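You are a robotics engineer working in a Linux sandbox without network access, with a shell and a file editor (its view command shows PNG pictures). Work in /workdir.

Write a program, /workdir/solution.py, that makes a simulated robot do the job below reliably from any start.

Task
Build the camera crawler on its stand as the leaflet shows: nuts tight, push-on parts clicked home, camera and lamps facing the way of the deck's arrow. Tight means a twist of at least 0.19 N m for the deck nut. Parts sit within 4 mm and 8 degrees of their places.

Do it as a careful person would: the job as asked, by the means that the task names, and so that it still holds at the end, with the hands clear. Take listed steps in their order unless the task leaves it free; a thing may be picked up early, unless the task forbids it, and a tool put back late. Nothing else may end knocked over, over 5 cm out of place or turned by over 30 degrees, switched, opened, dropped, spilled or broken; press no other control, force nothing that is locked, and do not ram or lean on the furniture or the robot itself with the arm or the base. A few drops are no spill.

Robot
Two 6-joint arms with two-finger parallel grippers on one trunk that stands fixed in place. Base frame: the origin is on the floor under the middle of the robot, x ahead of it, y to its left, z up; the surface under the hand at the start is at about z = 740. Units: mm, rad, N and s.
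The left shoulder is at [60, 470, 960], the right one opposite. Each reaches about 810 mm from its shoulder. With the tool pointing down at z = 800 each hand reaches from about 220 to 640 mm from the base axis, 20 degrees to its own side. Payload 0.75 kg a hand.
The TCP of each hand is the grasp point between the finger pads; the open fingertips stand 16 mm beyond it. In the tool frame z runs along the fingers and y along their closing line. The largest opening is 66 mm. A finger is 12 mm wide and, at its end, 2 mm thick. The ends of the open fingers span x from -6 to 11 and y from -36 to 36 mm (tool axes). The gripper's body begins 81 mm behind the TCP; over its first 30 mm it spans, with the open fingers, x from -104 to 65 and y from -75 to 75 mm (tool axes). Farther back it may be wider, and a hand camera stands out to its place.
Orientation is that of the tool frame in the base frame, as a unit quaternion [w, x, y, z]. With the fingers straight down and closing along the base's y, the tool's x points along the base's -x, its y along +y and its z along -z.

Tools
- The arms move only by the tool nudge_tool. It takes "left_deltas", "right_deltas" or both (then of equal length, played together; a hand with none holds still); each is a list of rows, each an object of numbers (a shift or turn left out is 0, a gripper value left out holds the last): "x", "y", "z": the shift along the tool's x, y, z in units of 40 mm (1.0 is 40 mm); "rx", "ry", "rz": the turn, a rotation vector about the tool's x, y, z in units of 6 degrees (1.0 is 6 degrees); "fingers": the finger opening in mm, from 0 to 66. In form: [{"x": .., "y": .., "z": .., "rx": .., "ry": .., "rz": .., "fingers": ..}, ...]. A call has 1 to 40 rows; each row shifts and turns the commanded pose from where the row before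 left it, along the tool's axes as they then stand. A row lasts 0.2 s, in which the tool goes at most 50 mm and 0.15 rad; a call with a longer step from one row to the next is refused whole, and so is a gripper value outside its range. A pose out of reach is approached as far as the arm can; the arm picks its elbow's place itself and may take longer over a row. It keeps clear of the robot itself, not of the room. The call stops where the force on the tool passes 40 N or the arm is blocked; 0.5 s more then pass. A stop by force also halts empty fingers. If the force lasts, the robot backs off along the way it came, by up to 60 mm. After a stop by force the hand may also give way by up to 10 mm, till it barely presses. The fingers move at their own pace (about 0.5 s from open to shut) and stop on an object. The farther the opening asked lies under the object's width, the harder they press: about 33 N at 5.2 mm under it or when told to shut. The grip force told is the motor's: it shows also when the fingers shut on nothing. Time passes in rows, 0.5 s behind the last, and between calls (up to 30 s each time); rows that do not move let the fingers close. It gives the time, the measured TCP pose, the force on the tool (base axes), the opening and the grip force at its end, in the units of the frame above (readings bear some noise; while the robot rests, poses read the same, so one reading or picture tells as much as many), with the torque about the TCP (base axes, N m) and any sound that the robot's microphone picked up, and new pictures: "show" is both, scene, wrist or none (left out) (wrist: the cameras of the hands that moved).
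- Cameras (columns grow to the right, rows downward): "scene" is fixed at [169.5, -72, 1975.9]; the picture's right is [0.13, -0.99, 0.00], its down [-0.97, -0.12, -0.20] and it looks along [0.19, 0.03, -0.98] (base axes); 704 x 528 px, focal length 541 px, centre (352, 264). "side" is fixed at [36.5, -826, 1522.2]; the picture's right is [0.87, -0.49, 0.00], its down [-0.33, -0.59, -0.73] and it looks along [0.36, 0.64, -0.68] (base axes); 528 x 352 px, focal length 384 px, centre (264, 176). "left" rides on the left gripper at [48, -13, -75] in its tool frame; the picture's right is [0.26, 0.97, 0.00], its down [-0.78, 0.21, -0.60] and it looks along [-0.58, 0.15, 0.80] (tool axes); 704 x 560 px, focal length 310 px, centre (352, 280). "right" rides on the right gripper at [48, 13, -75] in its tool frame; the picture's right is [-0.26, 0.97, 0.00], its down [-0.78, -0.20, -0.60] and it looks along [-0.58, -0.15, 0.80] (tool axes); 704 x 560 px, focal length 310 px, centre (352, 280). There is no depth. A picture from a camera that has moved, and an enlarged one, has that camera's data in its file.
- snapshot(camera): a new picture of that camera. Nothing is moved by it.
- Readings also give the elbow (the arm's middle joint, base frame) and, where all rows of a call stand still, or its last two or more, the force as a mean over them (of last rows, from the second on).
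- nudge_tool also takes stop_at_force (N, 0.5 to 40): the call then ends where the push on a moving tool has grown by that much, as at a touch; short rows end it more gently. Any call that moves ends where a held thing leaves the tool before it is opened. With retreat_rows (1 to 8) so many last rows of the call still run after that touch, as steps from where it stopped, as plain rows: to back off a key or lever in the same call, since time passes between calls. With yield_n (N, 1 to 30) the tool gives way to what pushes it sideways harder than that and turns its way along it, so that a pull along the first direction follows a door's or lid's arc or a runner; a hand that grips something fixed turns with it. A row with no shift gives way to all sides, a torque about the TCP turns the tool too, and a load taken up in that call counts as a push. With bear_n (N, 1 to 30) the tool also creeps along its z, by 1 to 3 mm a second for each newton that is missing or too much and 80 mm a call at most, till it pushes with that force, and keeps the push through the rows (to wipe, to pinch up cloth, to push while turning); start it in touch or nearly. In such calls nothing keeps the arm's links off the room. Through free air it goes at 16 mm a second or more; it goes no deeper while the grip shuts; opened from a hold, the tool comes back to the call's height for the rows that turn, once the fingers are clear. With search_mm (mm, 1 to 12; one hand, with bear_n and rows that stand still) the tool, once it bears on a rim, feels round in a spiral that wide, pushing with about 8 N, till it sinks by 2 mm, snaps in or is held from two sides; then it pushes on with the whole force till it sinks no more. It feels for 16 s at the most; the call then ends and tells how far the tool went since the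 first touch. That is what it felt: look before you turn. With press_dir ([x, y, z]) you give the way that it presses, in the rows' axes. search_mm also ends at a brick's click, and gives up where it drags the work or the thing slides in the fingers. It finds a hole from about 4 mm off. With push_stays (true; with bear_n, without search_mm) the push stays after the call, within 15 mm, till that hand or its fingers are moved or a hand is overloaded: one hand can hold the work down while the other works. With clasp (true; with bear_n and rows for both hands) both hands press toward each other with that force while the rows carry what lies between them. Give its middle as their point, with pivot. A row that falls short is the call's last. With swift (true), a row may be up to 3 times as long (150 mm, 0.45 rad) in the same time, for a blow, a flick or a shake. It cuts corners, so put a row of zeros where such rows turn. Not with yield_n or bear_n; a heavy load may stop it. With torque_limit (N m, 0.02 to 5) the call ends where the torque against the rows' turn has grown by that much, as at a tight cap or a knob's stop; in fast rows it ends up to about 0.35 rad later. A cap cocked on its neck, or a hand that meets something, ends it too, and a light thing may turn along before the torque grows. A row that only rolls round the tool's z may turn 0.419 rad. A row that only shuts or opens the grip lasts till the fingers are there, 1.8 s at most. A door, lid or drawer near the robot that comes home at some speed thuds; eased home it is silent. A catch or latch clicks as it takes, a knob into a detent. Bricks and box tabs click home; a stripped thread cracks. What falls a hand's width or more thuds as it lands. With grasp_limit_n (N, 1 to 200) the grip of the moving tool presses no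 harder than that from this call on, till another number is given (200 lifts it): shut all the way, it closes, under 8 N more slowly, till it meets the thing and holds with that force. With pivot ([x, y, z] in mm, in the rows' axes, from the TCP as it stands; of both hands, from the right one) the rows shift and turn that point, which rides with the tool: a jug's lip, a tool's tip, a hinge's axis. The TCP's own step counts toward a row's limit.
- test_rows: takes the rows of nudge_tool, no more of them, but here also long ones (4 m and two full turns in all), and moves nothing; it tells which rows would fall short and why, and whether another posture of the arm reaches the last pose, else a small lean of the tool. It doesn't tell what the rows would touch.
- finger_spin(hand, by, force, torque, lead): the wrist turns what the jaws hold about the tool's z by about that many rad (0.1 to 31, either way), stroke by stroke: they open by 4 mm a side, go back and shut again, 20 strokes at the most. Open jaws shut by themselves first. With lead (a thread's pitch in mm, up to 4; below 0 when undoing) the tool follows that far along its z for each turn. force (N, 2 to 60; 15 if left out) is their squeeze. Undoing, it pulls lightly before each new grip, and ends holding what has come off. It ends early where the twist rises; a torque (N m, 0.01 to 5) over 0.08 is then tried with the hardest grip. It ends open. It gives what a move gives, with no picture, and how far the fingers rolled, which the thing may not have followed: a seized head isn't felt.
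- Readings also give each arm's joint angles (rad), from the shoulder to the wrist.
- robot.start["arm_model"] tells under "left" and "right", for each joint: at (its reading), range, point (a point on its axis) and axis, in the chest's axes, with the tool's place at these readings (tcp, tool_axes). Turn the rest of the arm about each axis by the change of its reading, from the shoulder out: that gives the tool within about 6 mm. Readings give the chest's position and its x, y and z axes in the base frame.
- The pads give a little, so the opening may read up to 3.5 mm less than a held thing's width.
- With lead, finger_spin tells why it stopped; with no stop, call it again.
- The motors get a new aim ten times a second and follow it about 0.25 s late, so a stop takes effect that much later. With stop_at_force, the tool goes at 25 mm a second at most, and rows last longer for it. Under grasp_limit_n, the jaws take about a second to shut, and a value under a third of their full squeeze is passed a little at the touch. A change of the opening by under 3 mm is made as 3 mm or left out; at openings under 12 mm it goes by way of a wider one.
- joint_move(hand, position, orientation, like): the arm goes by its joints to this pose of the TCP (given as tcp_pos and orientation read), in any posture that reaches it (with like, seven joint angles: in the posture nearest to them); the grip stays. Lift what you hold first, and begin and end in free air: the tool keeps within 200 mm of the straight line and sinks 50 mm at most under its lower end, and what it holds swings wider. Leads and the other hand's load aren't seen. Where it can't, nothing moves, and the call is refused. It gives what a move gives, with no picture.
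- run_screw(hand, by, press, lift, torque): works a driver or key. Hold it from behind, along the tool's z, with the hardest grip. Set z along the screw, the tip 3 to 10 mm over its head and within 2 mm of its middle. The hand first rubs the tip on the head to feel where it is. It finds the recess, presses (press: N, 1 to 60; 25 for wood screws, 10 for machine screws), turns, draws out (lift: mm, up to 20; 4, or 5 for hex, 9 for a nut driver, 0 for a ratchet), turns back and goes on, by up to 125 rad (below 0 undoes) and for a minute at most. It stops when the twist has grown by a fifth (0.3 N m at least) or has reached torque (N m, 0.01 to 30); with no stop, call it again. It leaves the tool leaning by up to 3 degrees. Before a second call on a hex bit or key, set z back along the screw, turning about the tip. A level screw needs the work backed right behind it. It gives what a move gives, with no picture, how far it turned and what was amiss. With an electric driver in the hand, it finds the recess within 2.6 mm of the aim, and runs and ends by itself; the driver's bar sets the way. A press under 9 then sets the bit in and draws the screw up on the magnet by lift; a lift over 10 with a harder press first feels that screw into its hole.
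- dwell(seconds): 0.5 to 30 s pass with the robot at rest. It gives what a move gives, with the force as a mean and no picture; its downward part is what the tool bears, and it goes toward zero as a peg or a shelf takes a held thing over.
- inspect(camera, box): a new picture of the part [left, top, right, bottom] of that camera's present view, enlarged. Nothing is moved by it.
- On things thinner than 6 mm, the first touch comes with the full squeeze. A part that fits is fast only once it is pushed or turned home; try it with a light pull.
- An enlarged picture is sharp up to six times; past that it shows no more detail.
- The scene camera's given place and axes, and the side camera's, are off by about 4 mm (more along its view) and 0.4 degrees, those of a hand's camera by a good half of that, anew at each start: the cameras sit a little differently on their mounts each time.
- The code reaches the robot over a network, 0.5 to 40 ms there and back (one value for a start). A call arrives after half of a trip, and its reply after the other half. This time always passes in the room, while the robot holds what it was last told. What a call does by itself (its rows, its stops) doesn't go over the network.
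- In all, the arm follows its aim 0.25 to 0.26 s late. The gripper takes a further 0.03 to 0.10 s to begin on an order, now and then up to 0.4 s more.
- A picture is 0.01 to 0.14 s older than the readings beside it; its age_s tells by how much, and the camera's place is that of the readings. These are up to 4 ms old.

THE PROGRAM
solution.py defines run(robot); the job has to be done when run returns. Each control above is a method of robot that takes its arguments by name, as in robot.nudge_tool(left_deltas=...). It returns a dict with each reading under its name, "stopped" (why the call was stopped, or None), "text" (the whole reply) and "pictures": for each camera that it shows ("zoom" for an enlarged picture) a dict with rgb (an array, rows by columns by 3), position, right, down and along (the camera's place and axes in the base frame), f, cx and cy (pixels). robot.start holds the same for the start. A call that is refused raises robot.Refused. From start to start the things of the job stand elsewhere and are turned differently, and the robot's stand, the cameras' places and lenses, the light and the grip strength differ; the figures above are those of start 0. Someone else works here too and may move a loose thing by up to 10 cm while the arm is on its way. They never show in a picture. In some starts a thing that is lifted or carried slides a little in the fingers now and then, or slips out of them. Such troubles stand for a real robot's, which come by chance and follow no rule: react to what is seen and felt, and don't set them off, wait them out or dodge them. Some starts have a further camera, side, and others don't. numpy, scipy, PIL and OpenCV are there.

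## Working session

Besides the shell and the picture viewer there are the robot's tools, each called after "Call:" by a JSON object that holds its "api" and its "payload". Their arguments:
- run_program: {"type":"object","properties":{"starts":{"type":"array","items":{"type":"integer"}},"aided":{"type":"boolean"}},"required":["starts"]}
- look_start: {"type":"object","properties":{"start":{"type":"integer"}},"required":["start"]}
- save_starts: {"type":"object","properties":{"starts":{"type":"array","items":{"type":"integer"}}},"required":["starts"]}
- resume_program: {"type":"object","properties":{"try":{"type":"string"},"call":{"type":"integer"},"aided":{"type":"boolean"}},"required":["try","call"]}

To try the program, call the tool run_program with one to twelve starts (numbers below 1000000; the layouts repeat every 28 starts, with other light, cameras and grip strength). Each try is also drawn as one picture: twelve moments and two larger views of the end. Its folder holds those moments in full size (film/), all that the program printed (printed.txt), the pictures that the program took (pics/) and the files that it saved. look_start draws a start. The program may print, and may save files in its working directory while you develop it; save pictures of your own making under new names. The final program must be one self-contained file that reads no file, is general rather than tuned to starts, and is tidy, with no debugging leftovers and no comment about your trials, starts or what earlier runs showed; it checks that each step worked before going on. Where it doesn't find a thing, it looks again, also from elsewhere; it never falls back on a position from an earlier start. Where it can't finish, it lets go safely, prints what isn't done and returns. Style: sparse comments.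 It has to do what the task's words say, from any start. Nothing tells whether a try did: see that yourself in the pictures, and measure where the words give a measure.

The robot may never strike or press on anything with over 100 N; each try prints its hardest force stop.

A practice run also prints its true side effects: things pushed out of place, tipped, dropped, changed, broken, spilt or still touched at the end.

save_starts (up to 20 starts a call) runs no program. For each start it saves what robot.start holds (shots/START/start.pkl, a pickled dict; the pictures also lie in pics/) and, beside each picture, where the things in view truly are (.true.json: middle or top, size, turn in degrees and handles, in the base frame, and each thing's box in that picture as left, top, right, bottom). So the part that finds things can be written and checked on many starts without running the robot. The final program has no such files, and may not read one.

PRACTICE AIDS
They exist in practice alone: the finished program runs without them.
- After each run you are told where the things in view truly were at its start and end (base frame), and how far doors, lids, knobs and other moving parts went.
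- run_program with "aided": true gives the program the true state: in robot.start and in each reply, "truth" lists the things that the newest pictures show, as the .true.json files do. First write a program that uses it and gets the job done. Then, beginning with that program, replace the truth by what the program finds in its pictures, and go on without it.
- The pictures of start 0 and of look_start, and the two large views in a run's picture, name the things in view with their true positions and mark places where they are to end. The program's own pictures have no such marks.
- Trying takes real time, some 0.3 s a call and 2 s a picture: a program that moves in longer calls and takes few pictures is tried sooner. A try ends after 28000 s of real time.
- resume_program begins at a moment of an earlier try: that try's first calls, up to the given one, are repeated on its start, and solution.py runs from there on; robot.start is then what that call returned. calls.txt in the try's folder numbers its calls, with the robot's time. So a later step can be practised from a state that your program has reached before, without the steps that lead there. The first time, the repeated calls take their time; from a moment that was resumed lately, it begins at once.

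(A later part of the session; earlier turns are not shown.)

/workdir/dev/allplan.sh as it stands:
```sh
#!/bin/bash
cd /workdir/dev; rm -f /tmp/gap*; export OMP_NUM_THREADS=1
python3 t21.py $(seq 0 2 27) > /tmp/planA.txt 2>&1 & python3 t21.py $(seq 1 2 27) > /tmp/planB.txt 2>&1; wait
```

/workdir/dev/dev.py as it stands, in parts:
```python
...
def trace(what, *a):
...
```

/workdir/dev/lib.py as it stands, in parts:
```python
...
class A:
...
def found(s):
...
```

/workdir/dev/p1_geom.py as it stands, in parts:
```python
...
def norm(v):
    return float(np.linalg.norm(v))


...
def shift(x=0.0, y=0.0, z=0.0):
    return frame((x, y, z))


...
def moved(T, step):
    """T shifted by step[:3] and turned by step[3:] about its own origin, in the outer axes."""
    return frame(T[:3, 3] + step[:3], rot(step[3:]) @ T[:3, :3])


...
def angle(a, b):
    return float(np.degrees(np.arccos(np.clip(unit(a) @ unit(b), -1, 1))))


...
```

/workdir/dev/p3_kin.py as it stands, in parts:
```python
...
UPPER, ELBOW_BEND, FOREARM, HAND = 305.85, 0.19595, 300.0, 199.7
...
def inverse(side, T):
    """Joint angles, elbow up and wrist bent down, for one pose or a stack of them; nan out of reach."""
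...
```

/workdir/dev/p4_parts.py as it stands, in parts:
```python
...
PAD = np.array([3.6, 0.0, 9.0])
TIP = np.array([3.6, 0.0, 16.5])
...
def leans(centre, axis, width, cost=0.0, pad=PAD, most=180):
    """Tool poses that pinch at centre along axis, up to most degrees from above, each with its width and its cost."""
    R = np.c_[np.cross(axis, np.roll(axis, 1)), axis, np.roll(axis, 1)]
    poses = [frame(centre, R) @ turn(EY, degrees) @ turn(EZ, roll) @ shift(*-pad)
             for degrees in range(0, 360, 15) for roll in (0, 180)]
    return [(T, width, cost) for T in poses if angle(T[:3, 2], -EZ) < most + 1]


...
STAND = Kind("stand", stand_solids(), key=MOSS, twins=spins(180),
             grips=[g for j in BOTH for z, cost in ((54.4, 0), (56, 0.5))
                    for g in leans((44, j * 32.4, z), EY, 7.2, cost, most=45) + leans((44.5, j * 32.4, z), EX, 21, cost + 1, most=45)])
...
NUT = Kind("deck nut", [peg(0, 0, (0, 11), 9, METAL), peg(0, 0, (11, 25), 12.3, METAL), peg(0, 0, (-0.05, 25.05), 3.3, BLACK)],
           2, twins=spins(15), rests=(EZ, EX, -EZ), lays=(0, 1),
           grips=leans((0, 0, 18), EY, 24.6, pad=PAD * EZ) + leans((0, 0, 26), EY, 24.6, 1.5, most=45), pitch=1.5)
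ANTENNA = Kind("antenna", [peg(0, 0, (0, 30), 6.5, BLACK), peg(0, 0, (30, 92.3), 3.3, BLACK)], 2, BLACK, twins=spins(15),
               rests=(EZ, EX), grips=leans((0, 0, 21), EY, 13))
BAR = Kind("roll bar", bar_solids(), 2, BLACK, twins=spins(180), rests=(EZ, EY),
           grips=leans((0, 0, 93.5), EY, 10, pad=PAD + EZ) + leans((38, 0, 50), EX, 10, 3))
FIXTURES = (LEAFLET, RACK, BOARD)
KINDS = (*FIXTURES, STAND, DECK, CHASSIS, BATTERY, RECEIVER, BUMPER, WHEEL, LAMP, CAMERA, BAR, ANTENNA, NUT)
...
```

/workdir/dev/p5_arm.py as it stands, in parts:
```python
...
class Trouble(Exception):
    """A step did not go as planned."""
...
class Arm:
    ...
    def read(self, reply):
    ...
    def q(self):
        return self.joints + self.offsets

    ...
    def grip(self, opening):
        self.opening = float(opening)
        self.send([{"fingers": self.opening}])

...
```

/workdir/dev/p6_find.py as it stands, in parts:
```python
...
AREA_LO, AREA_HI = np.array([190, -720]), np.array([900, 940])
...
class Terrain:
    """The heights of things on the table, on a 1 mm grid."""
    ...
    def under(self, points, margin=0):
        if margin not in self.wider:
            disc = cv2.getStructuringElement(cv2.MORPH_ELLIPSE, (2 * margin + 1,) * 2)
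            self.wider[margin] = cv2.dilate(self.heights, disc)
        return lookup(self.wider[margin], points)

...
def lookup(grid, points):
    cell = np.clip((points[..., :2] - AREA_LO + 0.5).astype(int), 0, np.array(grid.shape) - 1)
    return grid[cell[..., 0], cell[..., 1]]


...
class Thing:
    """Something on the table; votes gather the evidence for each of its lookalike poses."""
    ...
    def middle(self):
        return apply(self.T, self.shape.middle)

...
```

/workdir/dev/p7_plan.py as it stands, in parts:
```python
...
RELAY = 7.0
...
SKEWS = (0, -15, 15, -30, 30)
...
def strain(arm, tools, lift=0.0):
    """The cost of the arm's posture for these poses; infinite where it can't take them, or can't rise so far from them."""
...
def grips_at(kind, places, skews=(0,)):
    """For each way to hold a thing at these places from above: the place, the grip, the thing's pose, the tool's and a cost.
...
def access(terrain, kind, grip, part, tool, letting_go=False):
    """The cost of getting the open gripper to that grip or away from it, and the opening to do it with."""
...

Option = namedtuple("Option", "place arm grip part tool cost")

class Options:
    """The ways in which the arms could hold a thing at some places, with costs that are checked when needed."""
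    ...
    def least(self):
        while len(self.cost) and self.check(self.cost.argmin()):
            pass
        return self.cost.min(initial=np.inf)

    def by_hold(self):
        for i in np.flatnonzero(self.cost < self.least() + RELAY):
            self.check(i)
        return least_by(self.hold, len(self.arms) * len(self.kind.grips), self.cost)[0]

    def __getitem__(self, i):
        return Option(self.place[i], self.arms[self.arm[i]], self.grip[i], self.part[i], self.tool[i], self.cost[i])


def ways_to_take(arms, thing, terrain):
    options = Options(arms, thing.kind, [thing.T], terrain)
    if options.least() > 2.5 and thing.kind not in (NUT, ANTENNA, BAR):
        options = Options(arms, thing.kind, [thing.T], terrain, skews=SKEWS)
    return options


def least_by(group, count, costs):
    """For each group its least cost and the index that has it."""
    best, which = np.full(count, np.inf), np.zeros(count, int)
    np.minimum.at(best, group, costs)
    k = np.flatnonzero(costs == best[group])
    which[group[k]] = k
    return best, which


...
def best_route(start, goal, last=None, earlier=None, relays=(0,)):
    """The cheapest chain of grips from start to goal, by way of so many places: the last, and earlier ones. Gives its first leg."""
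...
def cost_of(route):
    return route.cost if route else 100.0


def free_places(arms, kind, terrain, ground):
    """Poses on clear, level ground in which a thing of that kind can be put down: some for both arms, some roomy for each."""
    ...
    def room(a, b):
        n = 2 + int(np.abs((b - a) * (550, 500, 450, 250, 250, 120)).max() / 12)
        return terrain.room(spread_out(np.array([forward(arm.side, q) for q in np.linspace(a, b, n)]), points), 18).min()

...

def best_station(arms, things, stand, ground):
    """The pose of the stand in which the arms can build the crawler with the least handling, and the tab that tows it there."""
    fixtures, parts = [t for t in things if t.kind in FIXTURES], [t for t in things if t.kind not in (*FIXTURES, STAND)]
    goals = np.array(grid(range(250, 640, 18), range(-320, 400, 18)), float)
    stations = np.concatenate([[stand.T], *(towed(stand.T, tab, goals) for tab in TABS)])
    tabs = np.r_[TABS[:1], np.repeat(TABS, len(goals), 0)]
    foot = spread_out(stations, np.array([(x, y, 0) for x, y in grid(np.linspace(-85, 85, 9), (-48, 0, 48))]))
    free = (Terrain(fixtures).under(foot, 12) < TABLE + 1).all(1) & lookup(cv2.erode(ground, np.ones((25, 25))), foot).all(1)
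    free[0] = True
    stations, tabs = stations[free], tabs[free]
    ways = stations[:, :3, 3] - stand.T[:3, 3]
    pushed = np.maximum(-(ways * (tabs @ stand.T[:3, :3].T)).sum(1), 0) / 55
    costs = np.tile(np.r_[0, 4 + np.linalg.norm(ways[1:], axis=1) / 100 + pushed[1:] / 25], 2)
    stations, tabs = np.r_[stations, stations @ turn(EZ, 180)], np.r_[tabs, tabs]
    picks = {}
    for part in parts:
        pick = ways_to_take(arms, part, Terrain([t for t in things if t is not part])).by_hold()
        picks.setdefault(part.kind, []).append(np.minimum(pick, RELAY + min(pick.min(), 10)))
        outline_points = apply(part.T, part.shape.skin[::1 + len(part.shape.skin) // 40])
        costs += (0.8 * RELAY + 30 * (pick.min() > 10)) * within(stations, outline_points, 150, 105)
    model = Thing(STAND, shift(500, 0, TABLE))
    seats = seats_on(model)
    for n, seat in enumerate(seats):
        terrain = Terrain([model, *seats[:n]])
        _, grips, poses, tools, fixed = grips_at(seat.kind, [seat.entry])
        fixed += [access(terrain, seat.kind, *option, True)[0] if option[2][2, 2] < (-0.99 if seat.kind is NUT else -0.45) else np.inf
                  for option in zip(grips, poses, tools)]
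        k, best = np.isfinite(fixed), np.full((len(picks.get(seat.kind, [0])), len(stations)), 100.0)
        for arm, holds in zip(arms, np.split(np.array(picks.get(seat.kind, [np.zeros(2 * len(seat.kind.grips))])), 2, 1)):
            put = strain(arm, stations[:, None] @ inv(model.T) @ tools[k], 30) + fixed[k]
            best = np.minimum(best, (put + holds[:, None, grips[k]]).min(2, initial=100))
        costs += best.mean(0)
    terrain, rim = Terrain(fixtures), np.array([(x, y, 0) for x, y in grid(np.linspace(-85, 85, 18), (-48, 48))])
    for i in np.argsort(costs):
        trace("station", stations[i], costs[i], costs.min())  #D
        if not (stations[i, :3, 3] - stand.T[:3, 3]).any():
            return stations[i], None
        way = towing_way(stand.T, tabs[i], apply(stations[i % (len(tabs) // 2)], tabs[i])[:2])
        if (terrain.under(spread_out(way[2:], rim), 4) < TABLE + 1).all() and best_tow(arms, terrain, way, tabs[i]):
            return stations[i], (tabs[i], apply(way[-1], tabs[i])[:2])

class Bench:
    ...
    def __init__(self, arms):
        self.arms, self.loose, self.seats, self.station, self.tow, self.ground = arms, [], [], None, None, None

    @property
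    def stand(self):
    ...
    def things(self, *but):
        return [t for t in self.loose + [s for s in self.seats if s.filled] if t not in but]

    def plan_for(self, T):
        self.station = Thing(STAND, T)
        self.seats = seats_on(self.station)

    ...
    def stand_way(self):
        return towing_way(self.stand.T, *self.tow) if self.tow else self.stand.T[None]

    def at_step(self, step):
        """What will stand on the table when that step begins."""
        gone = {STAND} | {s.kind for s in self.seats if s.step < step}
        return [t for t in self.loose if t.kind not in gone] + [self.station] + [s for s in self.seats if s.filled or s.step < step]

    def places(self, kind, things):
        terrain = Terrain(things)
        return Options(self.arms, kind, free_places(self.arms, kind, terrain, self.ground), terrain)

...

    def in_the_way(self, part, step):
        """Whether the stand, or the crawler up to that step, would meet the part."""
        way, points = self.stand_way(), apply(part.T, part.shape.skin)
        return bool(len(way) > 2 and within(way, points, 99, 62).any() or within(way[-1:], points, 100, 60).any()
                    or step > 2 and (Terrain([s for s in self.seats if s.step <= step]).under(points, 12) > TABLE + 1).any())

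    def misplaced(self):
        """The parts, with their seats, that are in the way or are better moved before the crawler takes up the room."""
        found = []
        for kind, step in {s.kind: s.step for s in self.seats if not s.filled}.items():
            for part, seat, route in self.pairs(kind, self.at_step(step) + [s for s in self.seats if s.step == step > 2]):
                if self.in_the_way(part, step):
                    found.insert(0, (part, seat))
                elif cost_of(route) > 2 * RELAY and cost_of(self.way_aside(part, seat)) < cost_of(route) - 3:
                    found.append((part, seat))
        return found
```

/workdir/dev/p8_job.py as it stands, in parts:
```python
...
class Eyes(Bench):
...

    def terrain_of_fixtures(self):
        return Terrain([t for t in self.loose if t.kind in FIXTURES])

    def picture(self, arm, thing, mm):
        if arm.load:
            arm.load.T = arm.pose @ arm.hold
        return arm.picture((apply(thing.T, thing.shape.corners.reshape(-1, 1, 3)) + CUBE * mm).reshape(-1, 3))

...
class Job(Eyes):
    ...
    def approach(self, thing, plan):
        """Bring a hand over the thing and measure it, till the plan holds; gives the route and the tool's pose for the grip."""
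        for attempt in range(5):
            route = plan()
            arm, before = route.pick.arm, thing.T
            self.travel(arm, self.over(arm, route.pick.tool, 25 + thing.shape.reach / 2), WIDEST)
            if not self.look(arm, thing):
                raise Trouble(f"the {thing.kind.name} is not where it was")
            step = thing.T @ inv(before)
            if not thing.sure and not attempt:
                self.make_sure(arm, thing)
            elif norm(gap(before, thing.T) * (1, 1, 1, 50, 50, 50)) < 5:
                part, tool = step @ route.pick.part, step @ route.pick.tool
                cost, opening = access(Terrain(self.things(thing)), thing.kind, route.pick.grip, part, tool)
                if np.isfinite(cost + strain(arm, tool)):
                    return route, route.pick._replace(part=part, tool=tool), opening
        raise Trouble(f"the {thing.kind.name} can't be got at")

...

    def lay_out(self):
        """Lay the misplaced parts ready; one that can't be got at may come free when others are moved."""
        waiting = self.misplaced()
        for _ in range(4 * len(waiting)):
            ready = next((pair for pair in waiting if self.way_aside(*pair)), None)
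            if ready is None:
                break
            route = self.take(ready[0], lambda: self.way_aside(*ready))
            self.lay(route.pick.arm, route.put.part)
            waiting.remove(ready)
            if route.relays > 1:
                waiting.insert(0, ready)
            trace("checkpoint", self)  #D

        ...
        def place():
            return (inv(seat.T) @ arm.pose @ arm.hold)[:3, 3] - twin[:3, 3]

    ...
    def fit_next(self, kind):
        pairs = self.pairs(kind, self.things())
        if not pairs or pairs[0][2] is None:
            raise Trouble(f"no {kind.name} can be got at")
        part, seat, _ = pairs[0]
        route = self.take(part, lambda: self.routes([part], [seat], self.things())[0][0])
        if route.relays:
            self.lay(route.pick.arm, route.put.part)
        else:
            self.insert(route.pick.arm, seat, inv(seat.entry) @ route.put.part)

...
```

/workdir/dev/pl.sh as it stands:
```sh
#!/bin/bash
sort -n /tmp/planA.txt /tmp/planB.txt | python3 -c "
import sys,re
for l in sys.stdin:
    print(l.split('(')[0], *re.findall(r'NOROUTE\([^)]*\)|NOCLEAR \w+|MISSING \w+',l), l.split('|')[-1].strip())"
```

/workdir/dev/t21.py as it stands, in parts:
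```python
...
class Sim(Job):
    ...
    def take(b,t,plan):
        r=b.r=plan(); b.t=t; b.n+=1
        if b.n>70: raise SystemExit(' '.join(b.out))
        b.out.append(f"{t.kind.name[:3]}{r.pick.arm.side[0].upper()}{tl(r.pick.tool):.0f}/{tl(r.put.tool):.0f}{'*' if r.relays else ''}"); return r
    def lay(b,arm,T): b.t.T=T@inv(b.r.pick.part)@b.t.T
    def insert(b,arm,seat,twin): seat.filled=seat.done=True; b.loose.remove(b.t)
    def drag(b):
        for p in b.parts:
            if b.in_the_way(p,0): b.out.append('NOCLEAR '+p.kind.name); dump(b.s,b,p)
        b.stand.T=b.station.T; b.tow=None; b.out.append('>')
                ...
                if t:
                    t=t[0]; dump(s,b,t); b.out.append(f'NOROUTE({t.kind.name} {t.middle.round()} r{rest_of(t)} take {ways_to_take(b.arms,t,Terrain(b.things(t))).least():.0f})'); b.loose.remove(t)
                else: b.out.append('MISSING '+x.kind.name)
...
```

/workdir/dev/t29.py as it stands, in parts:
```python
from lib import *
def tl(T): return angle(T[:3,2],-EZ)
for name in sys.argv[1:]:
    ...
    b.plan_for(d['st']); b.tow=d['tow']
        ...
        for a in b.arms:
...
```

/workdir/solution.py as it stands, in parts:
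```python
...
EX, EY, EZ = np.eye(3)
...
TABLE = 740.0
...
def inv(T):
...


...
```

View /workdir/pics/leaf.png

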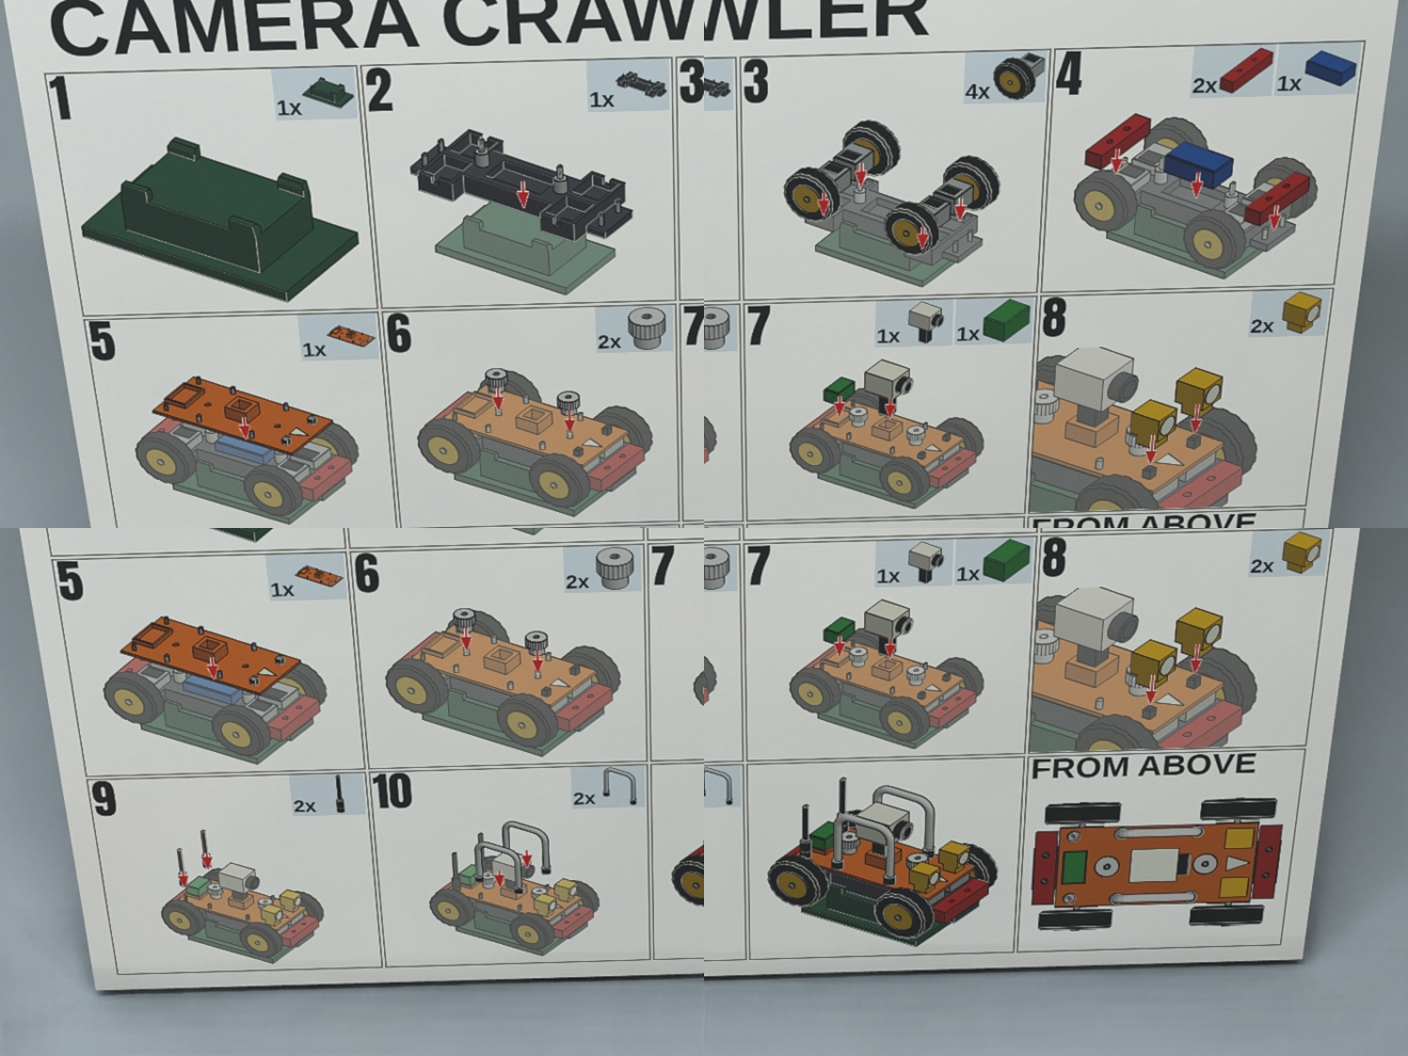

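```bash
cd /workdir/dev; python3 - <<'E'
def sub(s,a,b,n=1):
    assert s.count(a)>=1,a
    return s.replace(a,b) if n==0 else s.replace(a,b,n)
def between(s,a,b,new):
    i=s.index(a); j=s.index(b,i) if b else len(s); return s[:i]+new+s[j:]
s=open('p4_parts.py').read()
s=sub(s,"grips=leans((0, 0, 21), EY, 13))","grips=leans((0, 0, 21), EY, 13) + leans((0, 0, 21), EY, 13, 3, TIP))")
s=sub(s,"leans((38, 0, 50), EX, 10, 3))","leans((38, 0, 50), EX, 10, 3)\n           + leans((38, 0, 12), EX, 13.8, 4, TIP))")
open('p4_parts.py','w').write(s)

s=open('p7_plan.py').read()
s=between(s,"def ways_to_take(","def least_by","")
s=sub(s,'''def best_station(arms, things, stand, ground):
    """The pose of the stand in which the arms can build the crawler with the least handling, and the tab that tows it there."""
    fixtures, parts = [t for t in things if t.kind in FIXTURES], [t for t in things if t.kind not in (*FIXTURES, STAND)]
''','''def best_station(bench):
    """The pose of the stand in which the arms can build the crawler with the least handling, and the tab that tows it there."""
    arms, stand, terrain = bench.arms, bench.stand, bench.terrain_of_fixtures()
''')
s=sub(s,"(Terrain(fixtures).under(foot, 12) < TABLE + 1).all(1) & lookup(cv2.erode(ground,","(terrain.under(foot, 12) < TABLE + 1).all(1) & lookup(cv2.erode(bench.ground,")
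s=sub(s,'''    for part in parts:
        pick = ways_to_take(arms, part, Terrain([t for t in things if t is not part])).by_hold()''','''    for part in bench.parts:
        pick = bench.ways_to_take(part, bench.things()).by_hold()''')
s=sub(s,'''        terrain = Terrain([model, *seats[:n]])
''','''        built = Terrain([model, *seats[:n]])
''')
s=sub(s,"[access(terrain, seat.kind, *option, True)[0]","[access(built, seat.kind, *option, True)[0]")
s=sub(s,"    terrain, rim = Terrain(fixtures), np.array(","    rim = np.array(")
s=sub(s,'''self.tow, self.ground = arms, [], [], None, None, None
''','''self.tow, self.ground = arms, [], [], None, None, None
        self.shunned = {kind: np.zeros(len(arms) * len(kind.grips)) for kind in KINDS}
''')
s=sub(s,'''    def plan_for(self, T):''','''    def terrain_of_fixtures(self):
        return Terrain([t for t in self.loose if t.kind in FIXTURES])

    def empty_seats(self, kind):
        return [s for s in self.seats if s.kind is kind and not s.filled]

    def plan_for(self, T):''')
s=between(s,"    def places(self","    def in_the_way",'''    def ways_to_take(self, part, things):
        terrain = Terrain([t for t in things if t is not part])
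        options = Options(self.arms, part.kind, [part.T], terrain)
        if options.least() > 2.5 and part.kind not in (NUT, ANTENNA, BAR):
            options = Options(self.arms, part.kind, [part.T], terrain, skews=SKEWS)
        options.cost += self.shunned[part.kind][options.hold]
        return options

    def places(self, kind, things, away_from=None):
        terrain, ground = Terrain(things), self.ground.copy()
        if away_from:
            cv2.circle(ground, (away_from.middle[:2] - AREA_LO).astype(int)[::-1].tolist(), 230, 0, -1)
        return Options(self.arms, kind, free_places(self.arms, kind, terrain, ground), terrain)

    def goal(self, seats):
        return Options(self.arms, seats[0].kind, [s.entry for s in seats], Terrain(self.at_step(seats[0].step)), True)

    def routes(self, parts, seats, things):
        """For each of the parts the best way to each of the seats, with these things standing round."""
        goals, between, table = [self.goal([seat]) for seat in seats], None, []
        for part in parts:
            start = self.ways_to_take(part, things)
            table.append([best_route(start, goal) for goal in goals])
            for n, goal in enumerate(goals):
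                if cost_of(table[-1][n]) > RELAY + 1:
                    between = between or self.places(part.kind, [t for t in things if [t] != parts])
                    table[-1][n] = best_route(start, goal, between, relays=range(5))
        return table

    def pairs(self, kind, things):
        """Which loose part of that kind goes on which empty seat, and its route; the easiest first."""
        parts, seats = [t for t in self.parts if t.kind is kind], self.empty_seats(kind)
        table = self.routes(parts, seats, things)
        chosen = zip(*linear_sum_assignment(np.reshape([cost_of(r) for row in table for r in row], (len(parts), len(seats)))))
        return sorted(((parts[i], seats[j], table[i][j]) for i, j in chosen), key=lambda pair: cost_of(pair[2]))

    def way_aside(self, part, seats, away_from=None):
        """The route by which the part can be laid ready for one of the seats, clear of the crawler and of the stand's way."""
        now = self.things(part)
        later = now + [Thing(STAND, T) for T in self.stand_way()] + [self.station] + [s for s in self.seats if s.step <= seats[0].step]
        return best_route(self.ways_to_take(part, now), self.goal(seats),
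                          self.places(part.kind, later, away_from), self.places(part.kind, now), range(1, 6))

    def blockers(self, part):
        """The few loose parts that keep the hands from this one."""
        def free(without):
            return np.isfinite(self.ways_to_take(part, self.things(*without)).least())

        near = [t for t in self.parts if t is not part and norm(t.middle - part.middle) < 330]
        if free(()) or not free(near):
            return []
        for thing in sorted(near, key=lambda t: (t.kind not in (ANTENNA, BAR), -norm(t.middle - part.middle))):
            if free([t for t in near if t is not thing]):
                near.remove(thing)
        return near

''')
s=sub(s,"elif cost_of(route) > 2 * RELAY and cost_of(self.way_aside(part, seat)) < cost_of(route) - 3:","elif route is None or route.cost > 2 * RELAY and cost_of(self.way_aside(part, [seat])) < route.cost - 3:")
s=sub(s,'Option = namedtuple("Option", "place arm grip part tool cost")','Option = namedtuple("Option", "arm grip hold part tool")')
s=sub(s,"Option(self.place[i], self.arms[self.arm[i]], self.grip[i], self.part[i], self.tool[i], self.cost[i])","Option(self.arms[self.arm[i]], self.grip[i], self.hold[i], self.part[i], self.tool[i])")
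open('p7_plan.py','w').write(s)

s=open('p8_job.py').read()
s=between(s,"    def terrain_of_fixtures","    def picture","")
s=between(s,"    def lay_out(","    def insert(",'''    def put_aside(self, part, seats, away_from=None):
        """Lay the part ready for one of the seats; tells whether there was a way."""
        for _ in range(7):
            if self.way_aside(part, seats, away_from) is None:
                break
            route = self.take(part, lambda: self.way_aside(part, seats, away_from))
            self.lay(route.pick.arm, route.put.part)
            trace("checkpoint", self)  #D
            if route.relays == 1:
                return True
        return False

    def unblock(self, part):
        return any([self.put_aside(t, self.empty_seats(t.kind), part) for t in self.blockers(part)])

    def lay_out(self):
        """Lay the misplaced parts ready; one that can't be got at may come free when the others are moved."""
        waiting = [(part, seat) for part, seat in self.misplaced() if not self.put_aside(part, [seat])]
        for part, seat in waiting:
            if not self.tow or self.in_the_way(part, 0):
                self.unblock(part)
            self.put_aside(part, [seat])

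    def place_stand(self):
        if self.station is None:
            T, self.tow = best_station(self)
            self.plan_for(T)
        if self.tow:
            self.lay_out()
        while self.tow:
            self.drag()
        self.lay_out()
        self.placed = True
        trace("checkpoint", self)  #D

''')
s=sub(s,'''        if not pairs or pairs[0][2] is None:
            raise Trouble(f"no {kind.name} can be got at")
        part, seat, _ = pairs[0]
''','''        if not pairs:
            raise Trouble(f"a {kind.name} can't be found")
        part, seat, route = pairs[0]
        if route is None and self.unblock(part):
            return
''')
s=sub(s,'''            route = plan()
''','''            route = plan()
            if route is None:
                break
''')
open('p8_job.py','w').write(s)
s=open('t21.py').read()
s=s.replace("ways_to_take(b.arms,t,Terrain(b.things(t))).least()","b.ways_to_take(t,b.things()).least()").replace("r=b.r=plan(); b.t=t;","r=b.r=plan()\n        if r is None: raise Trouble()\n        b.t=t;")
open('t21.py','w').write(s)
E
export OMP_NUM_THREADS=1; (python3 t21.py 7 26 > /tmp/planA.txt 2>&1 &) ; /usr/bin/time -v python3 t21.py 23 2>&1 | grep -E "legs|Maximum res|Error|File" > /tmp/planB.txt; sleep 45; cat /tmp/planA.txt /tmp/planB.txt
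```

```text
(no output)
```

```bash
cd /workdir/dev; export OMP_NUM_THREADS=1; echo 'import resource; print("rss MB",resource.getrusage(0).ru_maxrss//1024)' >> t21.py; python3 t21.py 23 2>&1 | tail -5; cat /tmp/planA.txt
```

```text
23: [616. 164.] 172 -> [446.  58.] 56 (52s) lamL45/45* lamL15/15* lamL45/45* recR15/15* wheL54/50* bumR1/0* bumL0/0* masR45/45* masL45/45* > rolR0/0* rolR0/0* decR30/30* | chaL0/0 wheR15/15 wheL26/0 wheR15/15 wheR7/8* wheR49/45 batL5/0 bumL0/0 bumR0/0 decL1/15 decR15/15 NOROUTE(deck nut [658. -70. 761.] r0 take inf) recR15/15 masL45/45 lamL0/0 lamL45/45 antR0/0 antR0/0 rolR30/30 rolR30/30 | 31 legs 52+15s
rss MB 575
7: [530.  57.] 168 -> [386. -39.] -4 (44s) lamR0/0* lamL0/0* lamR30/60* decR0/0* wheR8/8* masR10/0* masL0/0* wheR15/11* bumR30/30* > | chaL16/15 wheR0/0 wheR11/15 wheR15/15 wheR62/30 batL15/15 bumR0/0 bumR13/15 decL16/15 decR0/0 decR15/15 recL20/15 masL45/45 lamR0/0 lamL45/45 antR0/0 antR0/0 rolR0/0 rolR15/15 | 28 legs 44+13s
26: [551.  81.] 54 -> [394.  66.] 44 (47s) lamL30/60* decL0/0* bumR1/0* bumL0/0* masR1/0* masR45/45* masL45/45* lamR0/0* lamL45/45* NOCLEAR bumper > | chaL0/0 wheR0/0 wheR15/15 wheR39/30 wheR45/45 batL0/0 bumL0/0 bumR0/0 decL1/0 decL0/0 decR15/15 recL15/15* recL0/0 masL45/45 lamL0/0 lamL0/0 antR0/0 antR0/0 rolR30/30 rolR30/30 | 29 legs 47+14s
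```

```bash
cd /workdir/dev; export OMP_NUM_THREADS=1; python3 t29.py 23_dec | cut -c1-400; python3 - <<'E'
from lib import *
t=[t for t in found(23) if t.kind is NUT][0]; a=A('right')
p,g,part,tool,c=grips_at(NUT,[t.T]); q=inverse('right',tool); q2=inverse('right',shift(z=30)@tool)
k=np.flatnonzero(~np.isnan(q[:,0]))
for i in k[:400:6]: print(g[i],round(angle(tool[i,:3,2],-EZ)),(q[i]-[0,0,ELBOW_BEND,0,0,0]).round(2)[2:],(q2[i,[2,4]]-[ELBOW_BEND,0]).round(2))
E
```

```text
23_dec [658. -70. 761.] [[1.0, 0.0, -0.01], [-0.0, 1.0, 0.01], [0.01, -0.01, 1.0]]
  all left 720 0 []
  all right 720 36 [(-1.9, 10, 45, 48, inf), (-1.9, 10, 45, 61, inf), (-2.8, 9, 45, 48, inf), (-2.8, 9, 45, 61, inf), (-3.8, -2, 45, 49, inf)]
  fixtures left 720 0 []
  fixtures right 720 36 [(-1.9, 10, 45, 48, inf), (-1.9, 10, 45, 61, inf), (-2.7, 19, 45, 49, inf), (-2.7, 19, 45, 60, inf), (-2.8, 9, 45, 48, inf)]
16 60 [ 0.52 -1.25  0.69  1.61] [0.57 0.7 ]
23 15 [nan nan nan nan] [nan nan]
29 30 [nan nan nan nan] [nan nan]
50 30 [nan nan nan nan] [nan nan]
56 15 [nan nan nan nan] [nan nan]
16 60 [ 0.79 -1.57  0.38  1.79] [0.83 0.38]
23 15 [nan nan nan nan] [nan nan]
29 30 [nan nan nan nan] [nan nan]
50 30 [nan nan nan nan] [nan nan]
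56 15 [nan nan nan nan] [nan nan]
16 60 [ 0.89 -2.41  0.12  2.45] [0.92 0.1 ]
23 15 [nan nan nan nan] [nan nan]
29 30 [nan nan nan nan] [nan nan]
50 30 [nan nan nan nan] [nan nan]
56 15 [nan nan nan nan] [nan nan]
16 60 [ 0.86  1.83  0.23 -1.98] [0.89 0.22]
23 15 [nan nan nan nan] [nan nan]
29 30 [nan nan nan nan] [nan nan]
50 30 [nan nan nan nan] [nan nan]
56 15 [nan nan nan nan] [nan nan]
16 60 [ 0.69  1.38  0.51 -1.69] [0.73 0.52]
23 15 [nan nan nan nan] [nan nan]
29 30 [nan nan nan nan] [nan nan]
50 30 [nan nan nan nan] [nan nan]
56 15 [nan nan nan nan] [nan nan]
16 60 [ 0.23  1.1   0.88 -1.48] [0.32 0.88]
23 15 [nan nan nan nan] [nan nan]
29 30 [nan nan nan nan] [nan nan]
50 30 [nan nan nan nan] [nan nan]
56 15 [nan nan nan nan] [nan nan]
16 60 [nan nan nan nan] [nan nan]
23 15 [nan nan nan nan] [nan nan]
29 30 [nan nan nan nan] [nan nan]
50 30 [nan nan nan nan] [nan nan]
56 15 [nan nan nan nan] [nan nan]
16 60 [nan nan nan nan] [nan nan]
23 15 [nan nan nan nan] [nan nan]
29 30 [nan nan nan nan] [nan nan]
50 30 [nan nan nan nan] [nan nan]
56 15 [nan nan nan nan] [nan nan]
16 59 [nan nan nan nan] [nan nan]
23 14 [nan nan nan nan] [nan nan]
29 31 [nan nan nan nan] [nan nan]
50 29 [nan nan nan nan] [nan nan]
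56 16 [nan nan nan nan] [nan nan]
16 59 [nan nan nan nan] [nan nan]
23 14 [nan nan nan nan] [nan nan]
29 31 [nan nan nan nan] [nan nan]
50 29 [nan nan nan nan] [nan nan]
56 16 [nan nan nan nan] [nan nan]
16 60 [nan nan nan nan] [nan nan]
23 15 [nan nan nan nan] [nan nan]
29 30 [nan nan nan nan] [nan nan]
50 30 [nan nan nan nan] [nan nan]
56 15 [nan nan nan nan] [nan nan]
16 60 [nan nan nan nan] [nan nan]
23 15 [nan nan nan nan] [nan nan]
29 30 [nan nan nan nan] [nan nan]
50 30 [nan nan nan nan] [nan nan]
56 15 [nan nan nan nan] [nan nan]
16 60 [nan nan nan nan] [nan nan]
23 15 [nan nan nan nan] [nan nan]
29 30 [nan nan nan nan] [nan nan]
50 30 [nan nan nan nan] [nan nan]
56 15 [nan nan nan nan] [nan nan]
16 60 [nan nan nan nan] [nan nan]
23 15 [nan nan nan nan] [nan nan]
```

```bash
cd /workdir/dev; export OMP_NUM_THREADS=1; python3 - <<'E'
s=open('p4_parts.py').read()
s=s.replace("leans((0, 0, 26), EY, 24.6, 1.5, most=45), pitch=1.5)","leans((0, 0, 26), EY, 24.6, 1.5, most=45)\n           + leans((0, 0, 23.5), EY, 24.6, 3, PAD + 5 * EZ, 60), pitch=1.5)")
open('p4_parts.py','w').write(s)
s=open('p7_plan.py').read()
s=s.replace('''            put = strain(arm, stations[:, None] @ inv(model.T) @ tools[k], 30) + fixed[k]
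            best = np.minimum(best, (put + holds[:, None, grips[k]]).min(2, initial=100))
''','''            for tool, grip, cost in zip(inv(model.T) @ tools[k], grips[k], fixed[k]):
                best = np.minimum(best, strain(arm, stations @ tool, 30) + cost + holds[:, grip, None])
''')
open('p7_plan.py','w').write(s)
E
python3 t29.py 23_dec | cut -c1-300;  python3 t21.py 23 2>&1 | tail -2
```

```text
23_dec [658. -70. 761.] [[1.0, 0.0, -0.01], [-0.0, 1.0, 0.01], [0.01, -0.01, 1.0]]
  all left 1104 0 []
  all right 1104 60 [(0.7, 11, 45, 64, inf), (0.7, 11, 45, 77, inf), (-1.9, 10, 45, 48, inf), (-1.9, 10, 45, 61, inf), (-2.8, 9, 45, 48, inf)]
  fixtures left 1104 0 []
  fixtures right 1104 60 [(0.9, 20, 45, 65, inf), (0.9, 20, 45, 76, inf), (0.7, 11, 45, 64, inf), (0.7, 11, 45, 77, inf), (-1.9, 10, 45, 48, inf)]
23: [616. 164.] 172 -> [446.  58.] 56 (52s) lamL45/45* lamL15/15* lamL45/45* recR15/15* wheL54/50* bumR1/0* bumL0/0* masR45/45* masL45/45* > wheR15/29* rolR0/0* rolL45/45* decR60/30* | chaL0/0 wheR11/15 wheR15/15 wheL26/0 wheR7/8* wheR49/45 batL5/0 bumR0/0 bumL0/0 decL1/15 decR45/45 NOROUTE(deck nut [658. -70. 761.] r0 take inf) recR0/0 masL45/45 lamL0/0 lamL45/45 antR0/0 antR0/0 rolL15/15 rolR30/30 | 32 legs 52+15s
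rss MB 381
```

```bash
cd /workdir/dev; export OMP_NUM_THREADS=1; cat > ed.py <<'E'
class F:
    def __init__(s,n):
        import glob; s.p=glob.glob(f'/workdir/dev/p{n}_*.py')[0] if isinstance(n,int) else n; s.s=open(s.p).read()
    def sub(s,a,b,n=1):
        assert s.s.count(a)>=1,a
        assert n==0 or s.s.count(a)==n,(s.s.count(a),a)
        s.s=s.s.replace(a,b); s.save(); return s
    def cut(s,a,b,new):
        i=s.s.index(a); j=s.s.index(b,i) if b else len(s.s); s.s=s.s[:i]+new+s.s[j:]; s.save(); return s
    def save(s): open(s.p,'w').write(s.s)
E
python3 - <<'E'
from ed import F
f=F(7)
f.sub('''    cost = np.where((terrain.room(fingers, 1) > 1.2) & (terrain.room(body, 9) > 4), 0.0, np.inf)
''','''    least = terrain.room(fingers, 1)
    cost = np.where((least > -0.6) & (terrain.room(body, 9) > 4), 6.0 * (least < 1.2), np.inf)
''').sub("infinite where it touches.","infinite where it does more than brush it.")
f.cut("    def blockers(","    def in_the_way",'''    def blockers(self, part):
        """The few loose parts that keep the hands from a good grip on this one."""
        def cost(without):
            return self.ways_to_take(part, self.things(*without)).least()

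        near = [t for t in self.parts if t is not part and norm(t.middle - part.middle) < 330]
        enough = cost(near) + 6
        if cost(()) <= enough:
            return []
        for thing in sorted(near, key=lambda t: (t.kind not in (ANTENNA, BAR), -norm(t.middle - part.middle))):
            if cost([t for t in near if t is not thing]) <= enough:
                near.remove(thing)
        return near

''')
f=F(8)
f.sub("if route is None and self.unblock(part):","if cost_of(route) > RELAY and self.unblock(part):")
E
./allplan.sh & sleep 570; ./pl.sh
```

```text
0: [505.  -6.] 63 -> [332. -39.] -5  24 legs 32+14s
1: [461.  38.] 2 -> [347. -52.] -178  21 legs 27+12s
2: [569. 165.] 95 -> [370.  66.] 65  29 legs 41+13s
3: [527.  38.] 59 -> [321.  28.] 131  26 legs 37+15s
4: [517.  29.] 90 -> [394. -45.] -32  29 legs 36+16s
5: [527.  12.] 90 -> [410.  19.] 53  29 legs 42+16s
6: [504.  53.] 171 -> [385. -37.] -2  24 legs 33+16s
7: [530.  57.] 168 -> [386. -39.] -4  28 legs 43+13s
8: [527. 128.] 86 -> [389.  82.] 62  34 legs 56+15s
9: [511. 121.] 90 -> [390.  98.] 60  29 legs 48+13s
10: [565. 142.] 114 -> [389.  99.] 62  30 legs 47+14s
11: [560. 326.] 160 -> [530. 350.] -1  26 legs 29+21s
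12: [520.  40.] -6 -> [322.  -9.] 85  24 legs 32+12s
13: [492.  57.] 45 -> [347. -16.] 2  25 legs 34+15s
14: [577. 259.] 167 -> [413. 288.] -40  27 legs 32+27s
15: [577.  41.] 156 -> [394.  17.] 31  31 legs 45+18s
16: [586.  -8.] 36 -> [408. -47.] -13  24 legs 33+12s
17: [530. 141.] 78 -> [337.  77.] 57  29 legs 43+15s
18: [494. 206.] 31 -> [353. 117.] 62  26 legs 34+17s
19: [500.  32.] 72 -> [393.  34.] 49  28 legs 37+14s
```

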